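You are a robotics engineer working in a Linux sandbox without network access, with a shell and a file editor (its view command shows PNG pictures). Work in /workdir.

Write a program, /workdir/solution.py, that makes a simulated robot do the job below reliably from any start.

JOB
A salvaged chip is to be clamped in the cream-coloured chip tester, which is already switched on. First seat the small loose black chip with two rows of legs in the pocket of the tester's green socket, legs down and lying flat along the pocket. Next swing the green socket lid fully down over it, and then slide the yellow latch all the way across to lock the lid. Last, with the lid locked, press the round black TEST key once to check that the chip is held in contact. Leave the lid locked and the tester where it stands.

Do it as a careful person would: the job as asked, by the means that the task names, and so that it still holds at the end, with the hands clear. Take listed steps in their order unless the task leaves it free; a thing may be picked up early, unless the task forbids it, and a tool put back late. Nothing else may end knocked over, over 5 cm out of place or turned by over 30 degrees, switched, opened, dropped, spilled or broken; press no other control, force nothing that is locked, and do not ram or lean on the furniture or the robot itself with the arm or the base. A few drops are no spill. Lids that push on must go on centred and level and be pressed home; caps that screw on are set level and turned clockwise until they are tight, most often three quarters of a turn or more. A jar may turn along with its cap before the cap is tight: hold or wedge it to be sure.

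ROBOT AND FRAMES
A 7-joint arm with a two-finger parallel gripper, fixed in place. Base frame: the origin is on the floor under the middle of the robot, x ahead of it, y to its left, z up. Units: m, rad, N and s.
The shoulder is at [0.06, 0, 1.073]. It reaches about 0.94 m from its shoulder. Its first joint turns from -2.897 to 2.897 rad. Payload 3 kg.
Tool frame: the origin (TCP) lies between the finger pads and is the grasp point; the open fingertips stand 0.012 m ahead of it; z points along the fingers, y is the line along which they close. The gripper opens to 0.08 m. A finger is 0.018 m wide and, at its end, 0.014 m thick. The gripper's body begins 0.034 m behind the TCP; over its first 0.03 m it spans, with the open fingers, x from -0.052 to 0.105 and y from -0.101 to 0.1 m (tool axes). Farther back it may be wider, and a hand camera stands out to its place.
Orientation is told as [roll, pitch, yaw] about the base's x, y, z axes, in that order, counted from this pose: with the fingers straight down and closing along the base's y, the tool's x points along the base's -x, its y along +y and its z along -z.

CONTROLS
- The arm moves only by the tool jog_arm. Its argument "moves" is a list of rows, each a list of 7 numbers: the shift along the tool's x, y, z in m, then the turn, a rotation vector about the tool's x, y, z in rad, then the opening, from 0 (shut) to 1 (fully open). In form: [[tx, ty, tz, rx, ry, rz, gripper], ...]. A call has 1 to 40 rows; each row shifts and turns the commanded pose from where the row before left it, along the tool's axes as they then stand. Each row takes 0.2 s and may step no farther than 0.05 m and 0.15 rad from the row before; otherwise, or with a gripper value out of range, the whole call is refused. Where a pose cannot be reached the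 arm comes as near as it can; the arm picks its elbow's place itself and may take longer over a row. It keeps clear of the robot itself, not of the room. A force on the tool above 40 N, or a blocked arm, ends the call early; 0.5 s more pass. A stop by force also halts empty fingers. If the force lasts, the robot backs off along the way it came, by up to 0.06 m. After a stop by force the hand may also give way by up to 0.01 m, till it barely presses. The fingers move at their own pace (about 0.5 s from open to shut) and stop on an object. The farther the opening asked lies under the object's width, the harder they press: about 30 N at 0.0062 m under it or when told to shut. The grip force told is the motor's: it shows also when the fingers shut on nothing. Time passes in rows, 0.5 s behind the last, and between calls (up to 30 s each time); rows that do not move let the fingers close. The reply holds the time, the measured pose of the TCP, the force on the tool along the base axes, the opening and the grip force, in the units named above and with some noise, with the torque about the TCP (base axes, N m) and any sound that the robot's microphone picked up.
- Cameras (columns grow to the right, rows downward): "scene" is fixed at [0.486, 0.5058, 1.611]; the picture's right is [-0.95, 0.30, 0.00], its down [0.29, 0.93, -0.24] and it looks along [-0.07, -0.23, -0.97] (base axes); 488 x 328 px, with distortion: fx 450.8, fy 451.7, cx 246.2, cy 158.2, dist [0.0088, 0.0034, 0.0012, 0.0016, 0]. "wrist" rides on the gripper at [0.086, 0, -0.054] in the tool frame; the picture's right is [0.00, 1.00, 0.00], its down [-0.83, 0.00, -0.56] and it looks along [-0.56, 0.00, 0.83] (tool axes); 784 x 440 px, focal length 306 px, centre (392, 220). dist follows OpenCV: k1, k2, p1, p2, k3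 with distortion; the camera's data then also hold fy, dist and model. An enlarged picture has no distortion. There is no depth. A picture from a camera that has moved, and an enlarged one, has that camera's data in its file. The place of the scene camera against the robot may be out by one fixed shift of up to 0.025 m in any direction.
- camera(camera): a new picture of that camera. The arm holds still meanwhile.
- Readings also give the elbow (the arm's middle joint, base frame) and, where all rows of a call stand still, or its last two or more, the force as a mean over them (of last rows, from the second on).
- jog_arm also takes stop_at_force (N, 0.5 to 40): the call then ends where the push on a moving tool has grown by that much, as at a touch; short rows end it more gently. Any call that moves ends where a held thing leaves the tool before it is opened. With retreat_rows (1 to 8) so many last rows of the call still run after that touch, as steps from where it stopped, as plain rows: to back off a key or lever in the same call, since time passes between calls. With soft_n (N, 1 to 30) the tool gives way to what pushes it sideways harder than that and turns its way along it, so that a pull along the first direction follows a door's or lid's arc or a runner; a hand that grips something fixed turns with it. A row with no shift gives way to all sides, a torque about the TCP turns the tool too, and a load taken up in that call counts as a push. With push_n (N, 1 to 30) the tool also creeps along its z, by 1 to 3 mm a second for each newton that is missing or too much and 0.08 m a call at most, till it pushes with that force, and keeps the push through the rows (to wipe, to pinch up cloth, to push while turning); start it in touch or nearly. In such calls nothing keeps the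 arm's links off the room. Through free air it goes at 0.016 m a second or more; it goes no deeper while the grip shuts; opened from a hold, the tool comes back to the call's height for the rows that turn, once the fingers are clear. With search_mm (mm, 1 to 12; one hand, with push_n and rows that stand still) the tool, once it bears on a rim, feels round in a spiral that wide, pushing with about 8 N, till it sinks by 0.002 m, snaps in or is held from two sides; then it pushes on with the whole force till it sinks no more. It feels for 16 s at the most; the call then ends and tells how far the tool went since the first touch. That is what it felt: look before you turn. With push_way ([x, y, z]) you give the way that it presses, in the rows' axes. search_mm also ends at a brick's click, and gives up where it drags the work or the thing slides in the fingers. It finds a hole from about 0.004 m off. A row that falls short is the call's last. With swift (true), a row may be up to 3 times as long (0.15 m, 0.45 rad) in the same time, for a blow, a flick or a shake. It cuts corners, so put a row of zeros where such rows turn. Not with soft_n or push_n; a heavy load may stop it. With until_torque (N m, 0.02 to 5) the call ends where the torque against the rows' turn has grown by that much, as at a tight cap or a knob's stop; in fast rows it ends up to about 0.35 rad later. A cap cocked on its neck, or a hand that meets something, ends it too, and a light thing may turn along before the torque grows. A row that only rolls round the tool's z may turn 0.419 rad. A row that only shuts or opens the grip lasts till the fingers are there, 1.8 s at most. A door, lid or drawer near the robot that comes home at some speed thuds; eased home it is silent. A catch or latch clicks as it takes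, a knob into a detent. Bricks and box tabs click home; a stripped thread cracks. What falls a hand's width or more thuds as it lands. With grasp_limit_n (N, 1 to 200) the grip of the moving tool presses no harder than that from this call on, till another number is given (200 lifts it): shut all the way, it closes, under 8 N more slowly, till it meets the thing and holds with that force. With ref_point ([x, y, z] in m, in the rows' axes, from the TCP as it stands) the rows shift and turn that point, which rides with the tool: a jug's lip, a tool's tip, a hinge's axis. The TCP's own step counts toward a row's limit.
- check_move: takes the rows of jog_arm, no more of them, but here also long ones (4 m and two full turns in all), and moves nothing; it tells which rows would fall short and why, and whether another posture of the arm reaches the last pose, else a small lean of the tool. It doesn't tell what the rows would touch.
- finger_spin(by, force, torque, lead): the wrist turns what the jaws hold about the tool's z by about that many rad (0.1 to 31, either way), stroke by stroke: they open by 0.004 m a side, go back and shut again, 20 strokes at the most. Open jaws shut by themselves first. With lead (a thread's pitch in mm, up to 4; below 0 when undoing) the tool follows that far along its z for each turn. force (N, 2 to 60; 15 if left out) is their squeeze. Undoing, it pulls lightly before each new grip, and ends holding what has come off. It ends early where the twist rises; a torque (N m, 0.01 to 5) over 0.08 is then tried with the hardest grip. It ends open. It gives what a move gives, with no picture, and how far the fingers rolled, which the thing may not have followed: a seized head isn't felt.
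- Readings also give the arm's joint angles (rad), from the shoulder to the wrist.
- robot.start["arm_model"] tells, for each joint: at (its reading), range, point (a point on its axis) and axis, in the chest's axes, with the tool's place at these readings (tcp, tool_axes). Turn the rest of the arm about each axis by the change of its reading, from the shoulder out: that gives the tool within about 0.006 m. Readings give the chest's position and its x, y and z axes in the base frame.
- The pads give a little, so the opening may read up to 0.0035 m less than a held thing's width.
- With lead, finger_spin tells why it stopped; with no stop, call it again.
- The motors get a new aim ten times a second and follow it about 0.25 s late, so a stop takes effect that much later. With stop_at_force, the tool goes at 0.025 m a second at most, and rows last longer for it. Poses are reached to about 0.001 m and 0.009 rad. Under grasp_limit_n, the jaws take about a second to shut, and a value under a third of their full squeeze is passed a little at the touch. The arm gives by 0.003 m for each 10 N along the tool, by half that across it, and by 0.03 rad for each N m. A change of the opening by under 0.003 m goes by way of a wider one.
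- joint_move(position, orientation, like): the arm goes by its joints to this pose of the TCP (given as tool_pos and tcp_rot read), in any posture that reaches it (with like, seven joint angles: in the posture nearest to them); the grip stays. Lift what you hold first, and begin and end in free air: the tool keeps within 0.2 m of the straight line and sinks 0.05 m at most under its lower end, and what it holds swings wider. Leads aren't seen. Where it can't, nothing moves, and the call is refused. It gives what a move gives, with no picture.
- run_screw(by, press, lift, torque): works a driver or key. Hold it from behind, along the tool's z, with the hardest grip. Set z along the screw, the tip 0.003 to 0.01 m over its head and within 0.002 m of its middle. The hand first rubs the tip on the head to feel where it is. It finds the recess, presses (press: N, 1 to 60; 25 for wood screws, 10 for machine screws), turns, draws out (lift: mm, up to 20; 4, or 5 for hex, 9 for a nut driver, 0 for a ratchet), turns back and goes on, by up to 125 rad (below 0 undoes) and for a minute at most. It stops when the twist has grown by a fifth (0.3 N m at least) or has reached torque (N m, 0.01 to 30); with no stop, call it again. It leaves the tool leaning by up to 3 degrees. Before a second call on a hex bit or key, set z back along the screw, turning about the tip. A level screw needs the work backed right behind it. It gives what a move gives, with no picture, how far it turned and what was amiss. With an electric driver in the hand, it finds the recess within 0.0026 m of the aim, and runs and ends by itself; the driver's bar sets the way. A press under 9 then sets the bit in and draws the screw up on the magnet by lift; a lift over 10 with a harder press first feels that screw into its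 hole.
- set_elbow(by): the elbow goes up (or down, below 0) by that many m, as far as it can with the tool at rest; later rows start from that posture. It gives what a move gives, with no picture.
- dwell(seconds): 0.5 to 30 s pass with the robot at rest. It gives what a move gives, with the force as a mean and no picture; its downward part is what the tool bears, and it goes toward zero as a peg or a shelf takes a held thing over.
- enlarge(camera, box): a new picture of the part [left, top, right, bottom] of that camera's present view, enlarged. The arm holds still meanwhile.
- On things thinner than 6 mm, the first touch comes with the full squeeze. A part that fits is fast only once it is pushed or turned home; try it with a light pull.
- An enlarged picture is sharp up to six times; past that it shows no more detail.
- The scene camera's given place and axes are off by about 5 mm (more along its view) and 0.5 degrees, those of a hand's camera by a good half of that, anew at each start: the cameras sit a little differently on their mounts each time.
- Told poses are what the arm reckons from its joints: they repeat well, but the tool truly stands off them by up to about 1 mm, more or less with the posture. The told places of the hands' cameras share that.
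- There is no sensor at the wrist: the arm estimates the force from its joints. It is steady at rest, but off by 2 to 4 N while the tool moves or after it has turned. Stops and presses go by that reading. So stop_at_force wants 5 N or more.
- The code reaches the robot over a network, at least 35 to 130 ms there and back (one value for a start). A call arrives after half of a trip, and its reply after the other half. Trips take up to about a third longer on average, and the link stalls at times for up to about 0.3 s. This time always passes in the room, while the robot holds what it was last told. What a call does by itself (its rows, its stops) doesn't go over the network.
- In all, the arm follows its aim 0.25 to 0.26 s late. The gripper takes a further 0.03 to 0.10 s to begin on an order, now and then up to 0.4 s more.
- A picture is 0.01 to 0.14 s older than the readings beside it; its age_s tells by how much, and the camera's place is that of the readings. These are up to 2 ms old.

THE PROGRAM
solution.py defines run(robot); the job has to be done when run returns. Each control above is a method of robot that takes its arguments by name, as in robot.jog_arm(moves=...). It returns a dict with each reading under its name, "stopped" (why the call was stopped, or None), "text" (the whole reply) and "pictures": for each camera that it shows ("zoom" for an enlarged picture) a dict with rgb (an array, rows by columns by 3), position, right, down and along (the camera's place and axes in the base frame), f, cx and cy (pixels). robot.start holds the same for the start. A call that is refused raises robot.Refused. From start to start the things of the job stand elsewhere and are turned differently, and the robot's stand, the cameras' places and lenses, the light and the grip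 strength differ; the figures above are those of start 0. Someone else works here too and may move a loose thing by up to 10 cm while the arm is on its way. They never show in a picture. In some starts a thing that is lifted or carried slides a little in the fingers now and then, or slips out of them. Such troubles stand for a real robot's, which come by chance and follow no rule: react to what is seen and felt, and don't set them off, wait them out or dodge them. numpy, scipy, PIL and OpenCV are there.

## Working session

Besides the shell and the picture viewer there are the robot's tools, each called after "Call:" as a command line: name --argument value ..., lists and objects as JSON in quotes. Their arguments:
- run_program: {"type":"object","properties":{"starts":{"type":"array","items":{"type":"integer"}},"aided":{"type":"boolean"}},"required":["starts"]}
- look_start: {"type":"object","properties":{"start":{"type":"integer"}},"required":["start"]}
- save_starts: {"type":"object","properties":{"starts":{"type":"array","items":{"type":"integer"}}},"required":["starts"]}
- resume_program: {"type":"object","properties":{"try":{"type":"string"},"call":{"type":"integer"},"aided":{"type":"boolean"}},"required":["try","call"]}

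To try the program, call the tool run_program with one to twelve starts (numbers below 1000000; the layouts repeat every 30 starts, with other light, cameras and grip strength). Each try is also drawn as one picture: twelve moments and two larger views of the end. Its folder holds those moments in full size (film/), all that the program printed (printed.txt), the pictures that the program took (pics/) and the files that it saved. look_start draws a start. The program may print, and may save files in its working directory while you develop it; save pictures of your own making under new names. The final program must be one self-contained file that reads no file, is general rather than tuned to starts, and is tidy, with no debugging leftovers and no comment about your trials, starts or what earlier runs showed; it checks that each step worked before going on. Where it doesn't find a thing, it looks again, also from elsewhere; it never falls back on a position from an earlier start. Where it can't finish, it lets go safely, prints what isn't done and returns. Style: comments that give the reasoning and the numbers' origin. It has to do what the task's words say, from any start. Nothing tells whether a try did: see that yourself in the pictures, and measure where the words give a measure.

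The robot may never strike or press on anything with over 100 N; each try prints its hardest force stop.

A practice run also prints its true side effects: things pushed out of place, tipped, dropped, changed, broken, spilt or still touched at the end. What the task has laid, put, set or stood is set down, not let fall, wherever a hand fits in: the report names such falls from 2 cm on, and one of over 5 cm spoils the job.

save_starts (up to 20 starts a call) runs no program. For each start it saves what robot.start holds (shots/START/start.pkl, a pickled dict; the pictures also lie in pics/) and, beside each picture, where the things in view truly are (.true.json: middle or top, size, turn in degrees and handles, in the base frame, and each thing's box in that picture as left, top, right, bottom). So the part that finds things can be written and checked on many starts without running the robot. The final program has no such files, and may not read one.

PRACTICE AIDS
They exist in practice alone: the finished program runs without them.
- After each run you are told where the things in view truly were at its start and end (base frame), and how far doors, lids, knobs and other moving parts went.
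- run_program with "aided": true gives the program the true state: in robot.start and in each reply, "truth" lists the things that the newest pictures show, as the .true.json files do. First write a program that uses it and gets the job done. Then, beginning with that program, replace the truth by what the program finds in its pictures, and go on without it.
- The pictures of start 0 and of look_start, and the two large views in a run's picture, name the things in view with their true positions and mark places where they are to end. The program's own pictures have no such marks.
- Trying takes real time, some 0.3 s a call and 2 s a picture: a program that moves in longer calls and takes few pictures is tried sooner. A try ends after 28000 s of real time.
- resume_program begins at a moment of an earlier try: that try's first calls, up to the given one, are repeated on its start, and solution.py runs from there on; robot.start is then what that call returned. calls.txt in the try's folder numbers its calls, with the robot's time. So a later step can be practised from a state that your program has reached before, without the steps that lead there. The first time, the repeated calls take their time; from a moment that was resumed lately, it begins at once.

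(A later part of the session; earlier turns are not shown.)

```bash
cd /workdir && cat dev/build.sh && wc -l dev/src/*.py && cat dev/src/60_job.py
```

```text
#!/bin/bash
# build.sh [final | extra.py ...]
cd /workdir
if [ "$1" = final ]; then cat dev/src/*.py > solution.py; else cat dev/src/*.py dev/debug.py "$@" > solution.py; fi
python -c "import solution" && wc -l solution.py
   11 dev/src/00_head.py
  225 dev/src/10_core.py
  137 dev/src/20_shapes.py
  199 dev/src/30_find.py
  184 dev/src/40_arm.py
  197 dev/src/50_plan.py
  470 dev/src/60_job.py
 1423 total
# ---------------------------------------------------------------- the job

BENCH = 0.74  # the usual height of a bench: a first guess only, the socket's fit measures it
TRAVEL = 0.18  # fingertips over the bench: above the tallest things that stand on it
FORECOURT = (15, -36, 16)  # over the bare part of the case between socket, switch and key


class Job:
    """The steps of the job, and what has been learnt on the way."""

    def __init__(self, robot):
        self.robot = robot
        self.arm = Arm(robot)
        self.parked = self.arm.tool
        self.room = None
        self.chip_hints = []  # places where the chip may be, the likeliest first
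        self.false_leads = []  # places where a closer look showed no chip
        self.grips = list(grips())
        self.grip = None
        self.held = None  # the chip's pose in the tool's frame, while it is held
        self.pressed = False

    @property
    def tester(self):
        return self.room.tester

    def at_tester(self, x, y, z, tilt=0.0):
        """The tool's pose with the fingertips at a place on the tester (mm) and the camera in front."""
        return self.tester @ hand(90 * DEG, tilt, mm(x, y, z))

    def go(self, *goals, speed=0.1, **options):
        """Moves through what ought to be free air."""
        arrived = self.arm.move(*goals, speed=speed, **options)
        self.check_hold()
        if not arrived:
            raise Blocked("the arm was stopped on its way")

    def creep(self, goal):
        """The same for the last centimetres, where a touch is more likely."""
        self.go(goal, speed=0.025, stop_at_force=TOUCH)

    def travel(self, goal):
        """Goes up, across to above the goal and down to it."""
        height = self.room.bench + TRAVEL
        self.arm.rise_to(height)
        self.go(goal.shifted(max(0, height - goal(TIP)[2]) * UP), speed=0.2)
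        self.go(goal)

    def attempt(self, step):
        """Runs a step; after a stop the hand backs off upward and the step begins anew, twice at most."""
        for _ in range(2):
            try:
                return step()
            except Blocked as trouble:
                print(f"Once more: {trouble}.")
                self.arm.shift(12 * MM * UP, speed=0.04)
        return step()

    # ------------------------------------------------------------ finding the tester and the chip

    def scene_views(self):
        """Pictures from the fixed camera, each with the arm parked somewhere else."""
        for swing in (0, 35, -35):
            self.arm.rise_to(BENCH + TRAVEL)
            self.go(Pose.level(swing * DEG, SHOULDER) @ self.parked.shifted(-SHOULDER), speed=0.2)
            yield View(self.robot.camera(camera="scene")["pictures"]["scene"])

    def survey(self):
        """Finds the tester, first roughly with the fixed camera and then closely with the hand's."""
        for scene in self.scene_views():
            middle = scene.along_ray(scene.pose(UP), BENCH + CASE_HEIGHT)
            match, tester = find_tester(scene, middle, 0.6, np.arange(0, 360, 7.5) * DEG, 4 * MM)
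            if match < 0.7:  # a blank box of the tester's size would reach 0.65
                continue
            self.room = Room(tester)
            self.chip_hints = self.spot_chip(scene)
            if self.measure_tester():
                # The fixed camera's told place is off by as much as the tester seemed to be.
                error = self.tester.p - tester.p
                if np.linalg.norm(error) < 0.04:
                    scene.pose = scene.pose.shifted(error)
                    self.room.remember(scene, self.tester.p, 0.13)
                return
        raise Stuck("the tester was not found")

    def measure_tester(self):
        for side in (0, 50, -50):
            self.travel(within_reach(self.at_tester(side, 30, 120, 20 * DEG)))
            if self.arm.camera is CAMERA and not self.arm.calibrate():
                continue
            view = self.arm.look()
            yaws = self.tester.yaw + np.arange(-30, 31, 2) * DEG
            match, tester = find_tester(view, self.tester.p, 0.13, yaws, 2 * MM)
            if match < 0.65:
                continue
            self.room.tester = tester
            self.room.remember(view, tester.p, 0.11)
            self.go(self.at_tester(0, -15, 70), self.at_tester(0, -15, 35, BEST_TILT))
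            if self.fit_socket(self.arm.look(tester.p, 3), reach=4 * MM):
                return True
        return False

    def fit_socket(self, view, others=(), reach=2 * MM):
        """Corrects the tester's pose from a view of the open socket; tells whether the socket was there.

        The view has to be a low one: seen steeply, the socket's front mirrors the case and vanishes.
        """
        tester, share = fit_shape(socket_edges, view, self.tester, LEVEL, reach, [*self.arm.fingers(), *others])
        if share > 0.75:
            self.room.tester = Pose.level(tester.yaw, tester.p)
        return share > 0.75

    def spot_chip(self, scene):
        """Places where the fixed camera sees something like the chip, the likeliest first."""
        found = []
        for bar in dark_bars(scene, np.r_[self.tester.p[:2], self.room.bench], 0.5, 1.5 * MM, 6):
            close = View(self.arm.enlarge("scene", scene, bar.p, 6))
            found.append((self.fit_lying_chip(close, bar.p)[1], bar.p))
            if found[-1][0] > 0.6:
                break
        return [place for _, place in sorted(found, key=lambda entry: -entry[0])[:3]]

    def ground(self, view, point):
        """Where a chip would stand that a view shows at this point: on the tester or on the bench."""
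        for part in (SOCKET, CASE):
            top = view.along_ray(point, self.tester(part)[:, 2].max() + CHIP_MIDDLE[2]) - CHIP_MIDDLE
            if self.room.clearance(top, [part]) < 0.1 * MM:
                return top
        return view.along_ray(point, self.room.bench + CHIP_MIDDLE[2]) - CHIP_MIDDLE

    def fit_lying_chip(self, view, place):
        """Fits the chip near a place in a close-up; gives its pose and the share of its edges found."""
        guesses = [bar @ Pose.level(turned * DEG, (0, 0, 0))
                   for bar in dark_bars(view, place, 12 * MM, 0.5 * MM, 1) for turned in (0, -8, 8, -16, 16, -24, 24)]
        return fit_loose_chip(view, guesses, self.arm.fingers()) if guesses else (None, 0.0)

    def look_for_chip(self, place):
        """Searches the surroundings of a place from above with the hand camera."""
        self.travel(within_reach(hand(bearing(place), 10 * DEG, np.r_[place[:2], self.room.bench + TRAVEL])))
        self.arm.open(FULL_GAP)
        view = self.arm.look()
        self.room.remember(view, place, 0.05 if self.room.clearance(place) > 0.03 else 0.12)
        middle = view.along_ray(place, self.room.bench)
        best, best_share = None, 0.6
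        for bar in dark_bars(view, middle, 0.03, 1 * MM, 2) + dark_bars(view, middle, 0.15, 1 * MM, 7):
            spot = self.ground(view, bar(CHIP_MIDDLE))
            close = self.arm.look(spot)
            chip, share = self.fit_lying_chip(close, spot)
            if chip:  # the display's frame has much the same outline, but is pale inside
                share -= 1.5 * max(0, paleness(close, chip) - 0.6)
            share -= 0.1 * sum(np.linalg.norm(spot - lead) < 10 * MM for lead in self.false_leads)
            if share > best_share:
                # From so far off, what the chip stands on tells its height better than its size does.
                middle = self.ground(close, chip(CHIP_MIDDLE)) + CHIP_MIDDLE
                best, best_share = with_notch(close, chip).shifted(middle - chip(CHIP_MIDDLE)), share
            if best_share > 0.8:  # other dark bars lack the legs, or an end
                break
        return best

    def places_to_look(self):
        yield from self.chip_hints
        for scene in self.scene_views():
            yield from self.spot_chip(scene)
        yield from self.tester(mm(*itertools.product((0, -200, -400, 200, 400), (-50, 150), [0])))

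    def find_chip(self):
        for place in self.places_to_look():
            chip = self.look_for_chip(place)
            if chip:
                self.chip_hints = [chip.p]
                return chip
        raise Stuck("the chip was not found")

    # ------------------------------------------------------------ handling the chip

    def distrust(self, grip, cost):
        """Gives grips with the hand turned otherwise their turn, should it come to another try."""
        for other in self.grips:
            other.cost += cost * np.allclose(other.pose.R, grip.pose.R)

    def look_again(self, chip):
        """The lying chip's pose, measured anew from where the hand now is."""
        view = self.arm.look(chip(CHIP_MIDDLE))
        guesses = [chip.shifted(shift)
                   for shift in mm((0, 0, 0), (-1.5, 0, 0), (1.5, 0, 0), (0, -1.5, 0), (0, 1.5, 0), (0, 0, -2.5))]
        chip, share = fit_loose_chip(view, guesses, self.arm.fingers())
        if share < 0.55:
            self.false_leads.append(guesses[0].p)
            raise Lost("the chip no longer lies where it did")
        return chip

    def choose_grip(self, chip, stand):
        """The best grip for a chip that lies in one pose, and would stand upright in the other."""
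        far_out = np.linalg.norm(chip.p - SHOULDER) > 0.92
        options = [grip for grip in self.grips if far_out or not grip.rakes]
        if chip.slant > 30 * DEG:
            # Held by its ends, it can be rolled upright as far as the hand's range of tilts allows.
            beyond = [level_tilt((stand @ grip.pose).inverse() @ chip) - TILTS[[0, -1]].mean() for grip in options]
            options = [dataclasses.replace(grip, cost=grip.cost + abs(tilt) / (5 * DEG))
                       for grip, tilt in zip(options, beyond) if grip.by_ends]
        grip, _ = self.room.safest_grip(stand, options)
        if grip is None:
            raise Stuck("the hand cannot get at the chip")
        return grip

    def pick(self, chip):
        """Comes down on the chip in stages, looks at each whether it is still there, and grips it."""
        ground = (chip(CHIP_MIDDLE) - CHIP_MIDDLE)[2]
        stand = footing(chip, ground, ground)
        self.grip = grip = self.choose_grip(chip, stand)
        self.distrust(grip, 0.5)
        self.travel((stand @ grip.pose).shifted(0.11 * UP))
        self.arm.open(grip.gap)
        for height in (45 * MM, 9 * MM):
            if not self.arm.feel((stand @ grip.pose).shifted(height * UP)):
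                self.distrust(grip, 3)
                raise Lost("the hand did not get down to the chip")
            chip = self.look_again(chip)
            stand = footing(chip, ground - 1 * MM, ground + 1 * MM)  # the arm's poses are off by up to 1 mm
        goal = stand @ grip.pose
        if not (self.arm.feel(goal.shifted(2 * MM * UP)) and self.arm.land(goal)):
            self.distrust(grip, 3)
            raise Lost("the hand met something beside the chip")
        self.arm.shut(grip.force)
        if grip.can_seat and abs(self.arm.tool.p[2] - goal.p[2]) > 0.6 * MM:  # shutting can shake a joint loose
            self.arm.open(grip.gap)
            self.arm.land(goal)
            self.arm.shut(grip.force)
        # The pads give by up to 3.5 mm, and the chip's diagonal is 21 mm.
        if not np.ptp(CHIP[:, 0 if grip.can_seat else 1]) - 3.5 * MM < self.arm.gap < 22 * MM:
            self.let_go()
            raise Lost("the fingers missed the chip")
        self.held = self.arm.tool.inverse() @ chip
        self.held.p[1] -= self.held(CHIP_MIDDLE)[1]  # the fingers centre it

    def check_hold(self):
        if self.held:
            self.chip_hints = [np.r_[self.arm.tool(TIP)[:2], self.room.bench]]
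            if self.arm.stopped:
                self.arm.rest(6)  # time for the fingers to shut if the chip has gone
            if self.arm.gap < 2 * MM:
                self.held = None
                raise Lost("the chip has slipped out of the fingers")

    def carry(self, goal):
        self.go(self.arm.tool.shifted((self.at_tester(*FORECOURT)(TIP) - self.arm.tool(TIP)) * UP), speed=0.05)
        if self.room.clearance(self.arm.tool(TIP), [SOCKET]) < 16 * MM:
            self.go(self.arm.tool.shifted(self.at_tester(*FORECOURT)(TIP) - self.arm.tool(TIP)), speed=0.05)
        for pose in self.room.way(self.arm.tool, goal, self.arm.gap):
            self.go(pose)

    def let_go(self):
        self.held = None
        self.arm.open(self.arm.gap + 8 * MM)
        self.arm.shift(25 * MM * UP, speed=0.04)

    def set_down(self):
        """Stands the held chip on the bench, as upright as can be, where a seating grip can take it."""
        stance = hand(0, np.clip(level_tilt(self.held), TILTS[0], TILTS[-1]), np.zeros(3))
        stance = footing(stance @ self.held, high=stance(fingertips(0)[0])[:, 2].min()).inverse() @ stance
        grip = dataclasses.replace(self.grip, pose=stance)
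        goal = self.room.free_spot(footing(self.arm.tool @ self.held), grip) @ stance
        self.carry(goal)
        # A millimetre stays for the arm's error, so that the legs are not pressed on the wood.
        if self.arm.feel(goal.shifted(3 * MM * UP)):
            self.arm.feel(goal.shifted(1 * MM * UP))
        self.check_hold()
        self.let_go()

    def held_place(self):
        """The held chip's pose in the tester's frame."""
        return self.tester.inverse() @ self.arm.tool @ self.held

    def look_at_both(self):
        """Measures the held chip and the socket in one picture, so that the arm's own errors drop out."""
        chip = self.arm.tool @ self.held
        view = self.arm.look((chip.p + self.tester(mm(0, -4, 3))) / 2, 5)
        self.check_hold()
        guesses = [chip.shifted(-slid * MM * UP) @ rolled(roll * DEG) for slid in (0, 2) for roll in (0, -15, 15)]
        chip, share = fit_chip(chip_front_edges, view, guesses, LOOSE, [*self.arm.fingers(), self.tester(POCKET_FRONT)])
        if share < 0.7:
            raise Lost("the chip does not sit right in the fingers")
        self.held = self.arm.tool.inverse() @ chip
        if not self.fit_socket(view, [chip(CHIP)]):
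            raise Lost("the socket is not where it was")

    def hover(self, place):
        """Holds the chip level, with its feet at a place in the tester's frame."""
        if not SEATING_TILTS[0] < level_tilt(self.held) < SEATING_TILTS[1]:
            raise Lost("the chip has turned in the fingers")
        self.go(self.tester @ Pose.level(0, place) @ self.held.inverse(), speed=0.01)

    def lower_into_pocket(self, aim):
        """Lowers the chip in half millimetres till its feet are well under the rim; tells whether they got there.

        The joints stick and slip by about a millimetre, more than the chip's play of 0.6 mm along the
        pocket and 0.45 mm across. When it has wandered off just over the rim, it goes up and comes again.
        """
        asked = np.inf
        for _ in range(120):
            self.go(self.arm.tool.shifted(-0.5 * MM * UP))
            miss = self.held_place().p - aim
            over_rim = miss[2] - RIM
            asked = min(over_rim, asked - 0.5 * MM)
            if over_rim < -1.3 * MM:
                return True
            if -0.5 * MM < over_rim < 1 * MM and (abs(miss[:2]) > mm(0.5, 0.35)).any():
                again = self.arm.tool.shifted(self.tester.R @ np.r_[-0.5 * miss[:2], 1.5 * MM - over_rim])
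                self.go(again.shifted(3 * MM * UP), again, speed=0.005)
                asked = np.inf
            elif over_rim < 1 * MM and over_rim - asked > 1.8 * MM:  # it bears on something with about 4 N
                self.go(self.arm.tool.shifted(1.2 * MM * UP))  # which eases that, but does not yet lift it
                return over_rim < -0.6 * MM  # then it is the fingertips that have met the rim
        return False

    def insert(self):
        self.carry(self.at_tester(*FORECOURT))
        self.go(self.at_tester(0, -1, 16, BEST_TILT), speed=0.04)
        # The way across the pocket is nearly the line of sight, so it is measured least well: the fit
        # puts a centred chip about 0.35 mm too near. If the legs catch, the aim goes to either side.
        for across in (-0.35, -0.7, 0, -1.05, 0.35):
            aim = mm(0, across, 0)
            self.hover(aim + (RIM + 4.5 * MM) * UP)
            self.look_at_both()
            self.hover(aim + (RIM + 2 * MM) * UP)
            if self.lower_into_pocket(aim):
                self.look_at_both()
                if self.held_place()(CHIP_FEET)[:, 2].max() < RIM - 0.4 * MM:
                    self.let_go()
                    return
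            self.go(self.arm.tool.shifted(5 * MM * UP), speed=0.01)
        raise Lost("the chip does not go into the pocket")

    def is_seated(self):
        """Looks whether the chip stands on the pocket's floor with its notch on the side marked NOTCH.

        With one row of legs on the rim it would lean by 22 degrees, with one end there by 9.
        """
        self.go(self.at_tester(0, -10, 30, BEST_TILT))
        view = self.arm.look(self.tester(CHIP_MIDDLE), 5)
        chip, share = fit_chip(chip_front_edges, view, [self.tester], LOOSE, [self.tester(POCKET_FRONT)])
        self.fit_socket(view, [chip(CHIP)])
        chip = self.tester.inverse() @ with_notch(view, chip)
        return (share > 0.6 and (abs(chip.p) < mm(1.3, 1.8, 1.2)).all()
                and (abs(turn_vector(chip.R)) < np.array([11, 4.5, 6]) * DEG).all())

    def take_for_seating(self):
        """Picks the chip up, and sets it down to take it anew, till it is held the way that seating needs."""
        for _ in range(14):
            try:
                if self.held:
                    self.set_down()
                self.pick(self.find_chip())
                if self.grip.can_seat and SEATING_TILTS[0] < level_tilt(self.held) < SEATING_TILTS[1]:
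                    return
            except Lost as trouble:
                print(f"Once more: {trouble}.")
        raise Stuck("the chip could not be picked up")

    def seat_chip(self):
        for _ in range(8):
            self.take_for_seating()
            try:
                self.insert()
            except Lost as trouble:
                print(f"Once more: {trouble}.")
                with contextlib.suppress(Lost):
                    if self.held:
                        self.set_down()
                # The tester may have been nudged, and a chip that slipped may have dropped into place.
                if not self.measure_tester():
                    raise Stuck("the socket cannot be made out any more") from trouble
            if self.is_seated():
                return
        raise Stuck("the chip could not be seated")

    # ------------------------------------------------------------ lid, latch and key

    def inspect(self, x=-35):
        """A close-up of lid, latch and display. It is taken from the left, where the display does not glare."""
        self.arm.rise_to(self.tester.p[2] + 70 * MM)
        self.go(self.at_tester(x, 30, 70))
        return self.arm.look(self.tester(mm(-5, 5, 10)), 2.3)

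    def shut_lid(self):
        """Strokes the lid over its hinge with the shut fingertips, and eases it down.

        The hinge is at y = 17, z = 8, and the lid stays at any angle. When it is down its top is at z = 9.7.
        """
        arc = [(29, 46), (19, 45), (9, 42), (2, 36), (-4, 29), (-7, 22), (-9, 16)]
        self.arm.rise_to(self.tester.p[2] + 75 * MM)
        self.arm.shut(20)
        for depth in (8.2, 7.7, 7.2):
            self.go(self.at_tester(0, 54, 75))
            self.creep(self.at_tester(0, 54, 46))
            if self.arm.move(*[self.at_tester(0, y, z) for y, z in arc], speed=0.02, stop_at_force=TOUCH):
                self.arm.move(self.at_tester(0, -9, depth), speed=0.0015, stop_at_force=TOUCH)
            height = self.arm.tool(TIP)[2] - self.tester.p[2]
            # The shut lid is a green patch round y = -4; with the open one the patch lies round y = 15.
            middle, area = middle_of_colour(self.inspect(), self.tester, 10 * MM, lambda red, _: red < -0.25)
            if height < 11.3 * MM and area > 1000 * MM ** 2 and middle[1] < 4 * MM:
                return
        raise Stuck("the lid does not go fully down")

    def lock_latch(self):
        """Pinches the latch's knob toward the lid's far edge: pushed with one finger, the tester would slide first.

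        Knob and edge are 60 mm apart with the latch open and 53 mm with it all the way across.
        """
        for force in (7, 10, 13):
            self.go(self.at_tester(-10, -19, 40))
            self.arm.open(70 * MM)
            self.creep(self.at_tester(-9, -19, 6.5))
            self.go(self.at_tester(-6.5, -19, 6.5))
            self.arm.shut(force, 48 * MM)
            across = 51 * MM < self.arm.gap < 53.4 * MM
            self.arm.open(64 * MM)
            self.go(self.at_tester(-6.5, -19, 35), speed=0.04)
            # The knob's top goes from x = -34 to -27.
            middle, area = middle_of_colour(self.inspect(), self.tester, 19 * MM, lambda _, yellow: yellow > 0.35)
            if across and area > 50 * MM ** 2 and middle[0] > -30.5 * MM:
                return
        raise Stuck("the latch does not go all the way across")

    def press_key(self):
        """Presses TEST and lets it go in the same call. Only a press that left no trace is made again."""
        x, y, z = KEY_TOP / MM
        for depth in (3, 4, 5):  # the key travels 1.5 mm, and the arm gives
            if not self.pressed:
                self.go(self.at_tester(x, y, 40))
                self.arm.shut(20)
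                self.creep(self.at_tester(x, y, z + 4))
                rows = self.arm.rows_to([self.at_tester(x, y, z - depth)], 0.002) + [np.zeros(6)] * 2
                self.arm.jog(rows + [mm(0, 0, -5, 0, 0, 0)] * 2, stop_at_force=TOUCH, retreat_rows=2)
                self.pressed = self.arm.clicked
            word = read_display(self.inspect(), self.tester)
            if word != "PASS":
                word = read_display(self.inspect(-65), self.tester)
            if word == "PASS":
                return
            if self.pressed or word != "5.0 V":
                raise Stuck(f"TEST was pressed, but the display shows {word or 'nothing legible'}")
        raise Stuck("the TEST key does not answer")

    def withdraw(self):
        """Sets down what is still held and takes the hand clear."""
        with contextlib.suppress(Stuck, Lost, self.robot.Refused):
            if self.held:
                self.set_down()
        with contextlib.suppress(self.robot.Refused):
            if self.held:
                self.arm.feel(self.arm.tool.shifted((self.room.bench - self.arm.tool(TIP)[2]) * UP))
                self.let_go()
            self.arm.rise_to(BENCH + TRAVEL)


def run(robot):
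    job = Job(robot)
    steps = [("find the tester", job.survey), ("seat the chip", job.seat_chip), ("shut the lid", job.shut_lid),
             ("lock the latch", job.lock_latch), ("check the contact with TEST", job.press_key)]
    try:
        while steps:
            name, step = steps[0]
            job.attempt(step)
            print(f"Done: {name}.")
            del steps[0]
    except (Stuck, robot.Refused) as trouble:
        print(f"Stopped: {trouble}. Not done: {', '.join(name for name, _ in steps)}.")
    finally:
        job.withdraw()
```

```bash
cd /workdir && cat dev/src/00_head.py dev/src/10_core.py dev/src/20_shapes.py
```

```text
"""Clamps the loose chip in the chip tester: seats it, shuts the lid, locks the latch and presses TEST.

The fixed camera gives the rough places of tester and chip. The chip has only half a millimetre of
play in the pocket, so all fine work goes by the hand camera: it is calibrated on the finger pads,
and box models of the chip and the socket are fitted to the edges in its close-ups.

The chip is seated from a grip on its two ends, with its notch on the side that the tester marks.
Where it cannot be taken so, or has tipped over, it is first set down on a free spot and taken anew.
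Each step is checked in a picture before the next one begins.
"""

import contextlib
import dataclasses
import functools
import itertools

import cv2
import numpy as np
from scipy import ndimage
from scipy.spatial.transform import Rotation

MM = 1e-3
DEG = np.pi / 180
UP = np.array([0.0, 0.0, 1.0])


class Stuck(Exception):
    """A step cannot be finished."""


class Blocked(Stuck):
    """A move through what seemed free air was stopped."""


class Lost(Exception):
    """The chip is not where it was taken to be."""


# ---------------------------------------------------------------- geometry

def mm(*values):
    return np.array(values, float) * MM


def turn(vector):
    return cv2.Rodrigues(np.array(vector, float))[0]


def turn_vector(matrix):
    return Rotation.from_matrix(matrix).as_rotvec()


def wrap(angle, period=2 * np.pi):
    return (angle + period / 2) % period - period / 2


class Pose:
    """Axes R (as columns) and origin p of one frame in another."""

    def __init__(self, R, p):
        self.R, self.p = np.array(R, float), np.array(p, float)

    @staticmethod
    def level(yaw, p):
        return Pose(turn([0, 0, yaw]), p)

    def __call__(self, points):
        return np.asarray(points) @ self.R.T + self.p

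    def __matmul__(self, other):
        return Pose(self.R @ other.R, self(other.p))

    def inverse(self):
        return Pose(self.R.T, -self.R.T @ self.p)

    def nudged(self, step):
        """Shifted by step[:3] and turned by step[3:], both in its own axes."""
        return self @ Pose(turn(step[3:]), step[:3])

    def shifted(self, shift):
        return Pose(self.R, self.p + shift)

    @property
    def yaw(self):
        return np.arctan2(self.R[1, 0], self.R[0, 0])

    @property
    def slant(self):
        return np.arccos(np.clip(self.R[2, 2], -1, 1))


class View:
    """A picture with its camera; pose replaces the camera place that was told."""

    def __init__(self, picture, pose=None):
        self.rgb = np.asarray(picture["rgb"], np.float32)
        axes = np.array([picture["right"], picture["down"], picture["along"]]).T
        self.pose = pose or Pose(turn(turn_vector(axes)), picture["position"])
        self.focal = np.array([picture["f"], picture.get("fy", picture["f"])])
        # The told centre counts from the picture's corner, arrays from a pixel's middle.
        self.centre = np.array([picture["cx"], picture["cy"]]) - 0.5
        self.dist = picture.get("dist")
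        self.size = np.array(self.rgb.shape[1::-1])

    def project(self, points):
        local = (np.asarray(points) - self.pose.p) @ self.pose.R
        xy = local[..., :2] / np.maximum(local[..., 2:], 1e-3)
        if self.dist is not None:
            k1, k2, p1, p2, k3 = self.dist[:5]
            x, y = xy[..., 0], xy[..., 1]
            r2 = np.minimum(x * x + y * y, 1.0)  # the polynomial folds back outside the view
            gain = 1 + r2 * (k1 + r2 * (k2 + r2 * k3))
            xy = np.stack([x * gain + 2 * p1 * x * y + p2 * (r2 + 2 * x * x),
                           y * gain + p1 * (r2 + 2 * y * y) + 2 * p2 * x * y], -1)
        return xy * self.focal + self.centre

    def inside(self, pixels, margin=0):
        return ((pixels >= margin) & (pixels <= self.size - 1 - margin)).all(-1)

    def pixels_per_m(self, point):
        return self.focal[0] / max((point - self.pose.p) @ self.pose.R[:, 2], 1e-3)

    def colours(self, points):
        """Colours at a 2-D array of points, and which of the points are in view."""
        pixels = self.project(points).astype(np.float32)
        rgb = cv2.remap(self.rgb, pixels, None, cv2.INTER_LINEAR, borderMode=cv2.BORDER_REPLICATE)
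        return rgb, self.inside(pixels)

    def along_ray(self, point, z):
        """The point at height z that lies on the same line of sight."""
        ray = point - self.pose.p
        return self.pose.p + ray * (z - self.pose.p[2]) / ray[2]


def plane_grid(pose, half_x, half_y, cell):
    """Points that cover a rectangle in a frame's xy plane; rows run along its y."""
    nx, ny = int(round(half_x / cell)), int(round(half_y / cell))
    x, y = np.meshgrid(np.arange(-nx, nx + 1) * cell, np.arange(-ny, ny + 1) * cell)
    return pose(np.stack([x, y, np.zeros_like(x)], -1))


# ---------------------------------------------------------------- fitting shapes to edges

class Edges:
    """Sample points on a shape's edges.

    Each has the way along its edge, the way to the edge's bright side, and the mix of red, green
    and blue in which that side is the brighter one.
    """

    def __init__(self, table):
        self.table = np.reshape(table, (-1, 4, 3))
        self.points, self.along, self.bright, self.mix = self.table.transpose(1, 0, 2)

    @staticmethod
    def on_lines(lines, spacing, mix):
        table = []
        for start, end, bright in lines:
            length = np.linalg.norm(end - start)
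            count = max(1, int(round(length / spacing)))
            table += [[start + (end - start) * (i + 0.5) / count, (end - start) / length, bright, mix]
                      for i in range(count)]
        return Edges(table)

    def __add__(self, other):
        return Edges(np.concatenate([self.table, other.table]))

    def __getitem__(self, chosen):
        return Edges(self.table[chosen])


def find_edges(view, pose, edges, reach):
    """Looks across each expected edge, up to reach (m), for the step from dark to bright.

    Returns the pixels found, the edges' normals in the picture and a weight for each.
    """
    at = view.project(pose(edges.points))
    along = view.project(pose(edges.points + 1e-4 * edges.along)) - at
    along /= np.linalg.norm(along, axis=1, keepdims=True) + 1e-12
    normal = along[:, ::-1] * [1, -1]
    bright = view.project(pose(edges.points + 1e-4 * edges.bright)) - at
    normal *= np.sign((normal * bright).sum(1, keepdims=True))
    span = max(3, int(np.ceil(reach * view.pixels_per_m(pose(edges.points.mean(0))))))
    offsets = np.arange(-span - 4, span + 5)
    pixels = (at[:, None, None] + offsets[None, :, None, None] * normal[:, None, None]
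              + np.arange(-2, 3)[None, None, :, None] * along[:, None, None])
    rgb = np.stack([ndimage.map_coordinates(view.rgb[..., channel], [pixels[..., 1], pixels[..., 0]],
                                            order=1, mode="nearest").mean(2) for channel in range(3)], -1)
    slope = ndimage.gaussian_filter1d((rgb * edges.mix[:, None]).sum(2), 1.2, axis=1, order=1)
    # Judged against the local brightness, so that an edge in shadow counts as much as a lit one.
    contrast = slope / (ndimage.gaussian_filter1d(rgb.mean(2), 1.5, axis=1) + 15)
    peak = (slope >= np.roll(slope, 1, 1)) & (slope > np.roll(slope, -1, 1)) & (abs(offsets) <= span)
    score = np.where(peak, contrast, 0) * (1 - 0.5 * (offsets / span) ** 2)
    rows, best = np.arange(len(at)), np.clip(score.argmax(1), 1, len(offsets) - 2)
    before, top, after = (slope[rows, best + i] for i in (-1, 0, 1))
    shift = offsets[best] + np.clip(0.5 * (after - before) / np.maximum(2 * top - before - after, 1e-6), -1, 1)
    weight = np.clip((score[rows, best] - 0.02) / 0.04, 0, 1) * view.inside(at, 4)
    return at + shift[:, None] * normal, normal, weight


def fit_pose(sights, pose, doubt, reach):
    """Moves a shape till its edges lie on those in the pictures.

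    sights pairs each view with the Edges to be seen in it; doubt tells how far each of the six
    freedoms (the shape's own axes) may be off; reach is how far off the edges may be at first.
    Returns the pose and the share of the edge points that were found within 0.2 mm of it.
    """
    if any(len(edges.points) < 30 for _, edges in sights):  # too little shows to tell anything by
        return pose, 0.0
    step = np.zeros(6)
    prior = np.diag(1 / np.asarray(doubt, float) ** 2)
    scatter = 0.15 * MM  # of one edge point, generous because neighbours err together
    reaches = [reach]
    while reaches[-1] > 0.4 * MM:
        reaches.append(reaches[-1] * 0.6)
    for reach in reaches + reaches[-1:]:
        found = [find_edges(view, pose.nudged(step), edges, reach) for view, edges in sights]
        weight = np.concatenate([f[2] for f in found])

        def misses(trial):
            moved = pose.nudged(trial)
            return np.concatenate([
                ((view.project(moved(edges.points)) - pixels) * normal).sum(1)
                / view.pixels_per_m(pose(edges.points.mean(0)))
                for (view, edges), (pixels, normal, _) in zip(sights, found)])

        miss = misses(step)
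        jacobian = np.array([misses(step + 1e-6 * unit) - miss for unit in np.eye(6)]).T / 1e-6
        for softness in (1.0, 0.5, 0.25, 0.25):
            trust = weight / (1 + (miss / (softness * reach)) ** 2) ** 2 / scatter ** 2
            change = -np.linalg.solve(jacobian.T @ (jacobian * trust[:, None]) + prior,
                                      jacobian.T @ (trust * miss) + prior @ step)
            step, miss = step + change, miss + jacobian @ change
    return pose.nudged(step), float(np.mean((weight > 0.3) & (abs(miss) < 0.2 * MM)))


# ---------------------------------------------------------------- the things' shapes
# All sizes were measured in enlarged pictures and are given in mm.

RED = (1.0, 0.0, 0.0)  # wood and case against the black finger pads
NOT_GREEN = (2.0, -1.5, 0.0)  # case against green plastic, even where that has a white gloss
NOT_BLACK = (-0.3, 1.3, 0.0)  # wood, case, metal and green plastic against the chip's body


def box(x, y, z):
    """The eight corners of a box, from its three ranges in mm."""
    return mm(*itertools.product(x, y, z))


# The chip is a DIP-16. Its frame has the origin between its feet and x along its body.
CHIP_BODY = box((-9.73, 9.73), (-3.23, 3.23), (2.8, 6.45))
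LEG_PLACES = 2.525 * np.arange(-3.5, 4)
CHIP_SHOULDERS = [box((x - 0.78, x + 0.78), (3.23 * side, 4.08 * side), (2.72, 4.86))
                  for side in (-1, 1) for x in LEG_PLACES]
CHIP_PINS = [box((x - 0.33, x + 0.33), (3.7 * side, 4.08 * side), (0, 2.72)) for side in (-1, 1) for x in LEG_PLACES]
CHIP = box((-9.73, 9.73), (-4.08, 4.08), (0, 6.45))
CHIP_FEET = CHIP[CHIP[:, 2] == 0]
CHIP_MIDDLE = CHIP_BODY.mean(0)

# The tester's frame has the origin on the pocket's floor, which is the top of the case;
# x points to the right and y to the back.
CASE_HEIGHT = 34 * MM
RIM = 3 * MM
CASE = box((-62, 62), (-80, 70), (-34, 0))
SOCKET = box((-20, 20), (-12, 12), (0, 3))
POCKET_FRONT = box((-20, 20), (-12, -4.5), (0, 3))
HINGE = box((-27, 27), (11, 23), (0, 13))
LID_FOOT = box((-21, 21), (15, 26), (5, 35))  # the open lid leans back by 10 degrees
LID_HEAD = box((-21, 21), (20, 38), (35, 58))
OPEN_LATCH = box((-41, -21), (-25, -13), (0, 19.5))
SWITCH = box((-32, -18), (-66, -54), (0, 10))
TRIMMER = box((35, 53), (-8, 10), (0, 7))
KEY_TOP = mm(35, -57, 3)
DISPLAY = mm(0, 40, 1)

# The hand camera's nominal axes (right, down, along) and place in the tool's frame.
CAMERA = Pose(turn([0, -34.215 * DEG, 0]) @ turn([0, 0, 90 * DEG]), mm(86.3, 0, -54.5))


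def rolled(angle):
    """The chip's frame after it has rolled about its body's long axis."""
    axes = turn([angle, 0, 0])
    return Pose(axes, CHIP_MIDDLE - axes @ CHIP_MIDDLE)


def footing(chip, low=-np.inf, high=np.inf):
    """The pose that the chip would have if it stood upright where it lies, between two heights."""
    return Pose.level(chip.yaw, np.r_[chip(CHIP_MIDDLE)[:2], np.clip(chip(CHIP)[:, 2].min(), low, high)])


def depth_within(points, corners, view):
    """How far (m) points seem to lie inside a box's outline in a view; below 0 outside."""
    hull = cv2.convexHull(view.project(corners).astype(np.float32))
    depth = [cv2.pointPolygonTest(hull, pixel, True) for pixel in view.project(points).tolist()]
    return np.array(depth) / view.pixels_per_m(corners.mean(0))


def outline(corners, rounding, view, pose, spacing, mix):
    """The edges round a dark box with rounded corners, as a view sees it."""
    eye, middle = pose.inverse()(view.pose.p), corners.mean(0)
    core = corners - rounding * np.sign(corners - middle)
    pixels = view.project(pose(core)).astype(np.float32)
    order = cv2.convexHull(pixels, returnPoints=False)[:, 0]
    lines = []
    for i, j in zip(order, np.roll(order, -1)):
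        if np.linalg.norm(pixels[i] - pixels[j]) > 0.9 * MM * view.pixels_per_m(pose.p):
            out = np.cross(core[i] - core[j], core[i] - eye)
            out *= np.sign(out @ (core[i] - middle)) / np.linalg.norm(out)
            lines.append((core[i] + rounding * out, core[j] + rounding * out, out))
    return Edges.on_lines(lines, spacing, mix)


def clear_of(edges, boxes, margin, view, pose):
    """Leaves out the edge points that have one of the boxes (base frame) in front or behind."""
    for corners in boxes:
        edges = edges[depth_within(pose(edges.points), corners, view) < -margin]
    return edges


def chip_edges(view, pose, others=()):
    """The black body against what lies behind it, and the bright legs against the body."""
    eye = pose.inverse()(view.pose.p)
    # A row of legs covers some of the body only when the camera is well over on its side,
    # and their thin ends do so only when the chip is seen from below.
    legs = [leg for leg in CHIP_SHOULDERS + (CHIP_PINS if eye[2] < 0 else [])
            if np.sign(leg[0, 1]) * (eye[1] - leg[0, 1]) > 0.1 * abs(eye[2])]
    edges = outline(CHIP_BODY, 0.75 * MM, view, pose, 0.4 * MM, NOT_BLACK)
    edges = clear_of(edges, map(pose, legs), 0.2 * MM, view, pose)
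    edges = clear_of(edges, others, 0.7 * MM, view, pose)
    for leg in legs:
        rim = outline(leg, 0, view, pose, 0.4 * MM, np.negative(NOT_BLACK))
        edges += rim[depth_within(pose(rim.points), pose(CHIP_BODY), view) > 0.4 * MM]
    return edges


def chip_front_edges(view, pose, others=()):
    """The chip as the hand camera sees it at the socket: low from the front, with bright legs.

    The tops of the shoulders are left out, since there they mirror now bright and now dark things.
    """
    lines = []
    for x, side in itertools.product(LEG_PLACES, (-1, 1)):
        corners = [mm(x + side * half, -4.08, z)
                   for half, z in ((0, 4.86), (0.78, 4.86), (0.78, 2.72), (0.33, 2.72), (0.33, 0), (0, 0))]
        lines += [(a, b, side * np.cross((0, 1, 0), b - a)) for a, b in zip(corners, corners[1:])]
    body = outline(CHIP_BODY, 0.75 * MM, view, pose, 0.4 * MM, NOT_BLACK)
    body = clear_of(body, [pose(s) for s in CHIP_SHOULDERS], 0.2 * MM, view, pose)
    return clear_of(body + Edges.on_lines(lines, 1 * MM, NOT_BLACK), others, 0.5 * MM, view, pose)


def socket_edges(view, tester, others=()):
    edges = outline(SOCKET, 0.5 * MM, view, tester, 1 * MM, NOT_GREEN)
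    return clear_of(edges, [tester(OPEN_LATCH), *others], 0.7 * MM, view, tester)


def pad_edges(side):
    """The edges of one black pad of the wide open gripper, in the tool's frame."""
    def at(x, y, z):
        return mm(x, side * (40 + y), z)

    return Edges.on_lines([(at(8.1, 0.8, 9.86), at(8.1, 8.6, 10.06), (0, 0, 1)),
                           (at(8.77, 9.42, 6.85), at(8.77, 9.42, -5.15), (0, side, 0)),
                           (at(8.0, 8.07, -6.1), at(-7.0, 8.07, -6.1), (0, side, 0)),
                           (at(-8.07, 7.3, -6.19), at(-8.07, 0.6, -6.01), (-1, 0, 0)),
                           (at(-8.07, -0.3, -5.35), at(-8.07, -0.3, -0.15), (0, -side, 0))], 0.8 * MM, RED)


def fingertips(gap):
    """The slim ends of the two fingers, in the tool's frame."""
    inner = gap / MM / 2
    return [box((-9, 9), (side * inner, side * (inner + 14)), (-6, 12)) for side in (-1, 1)]
```

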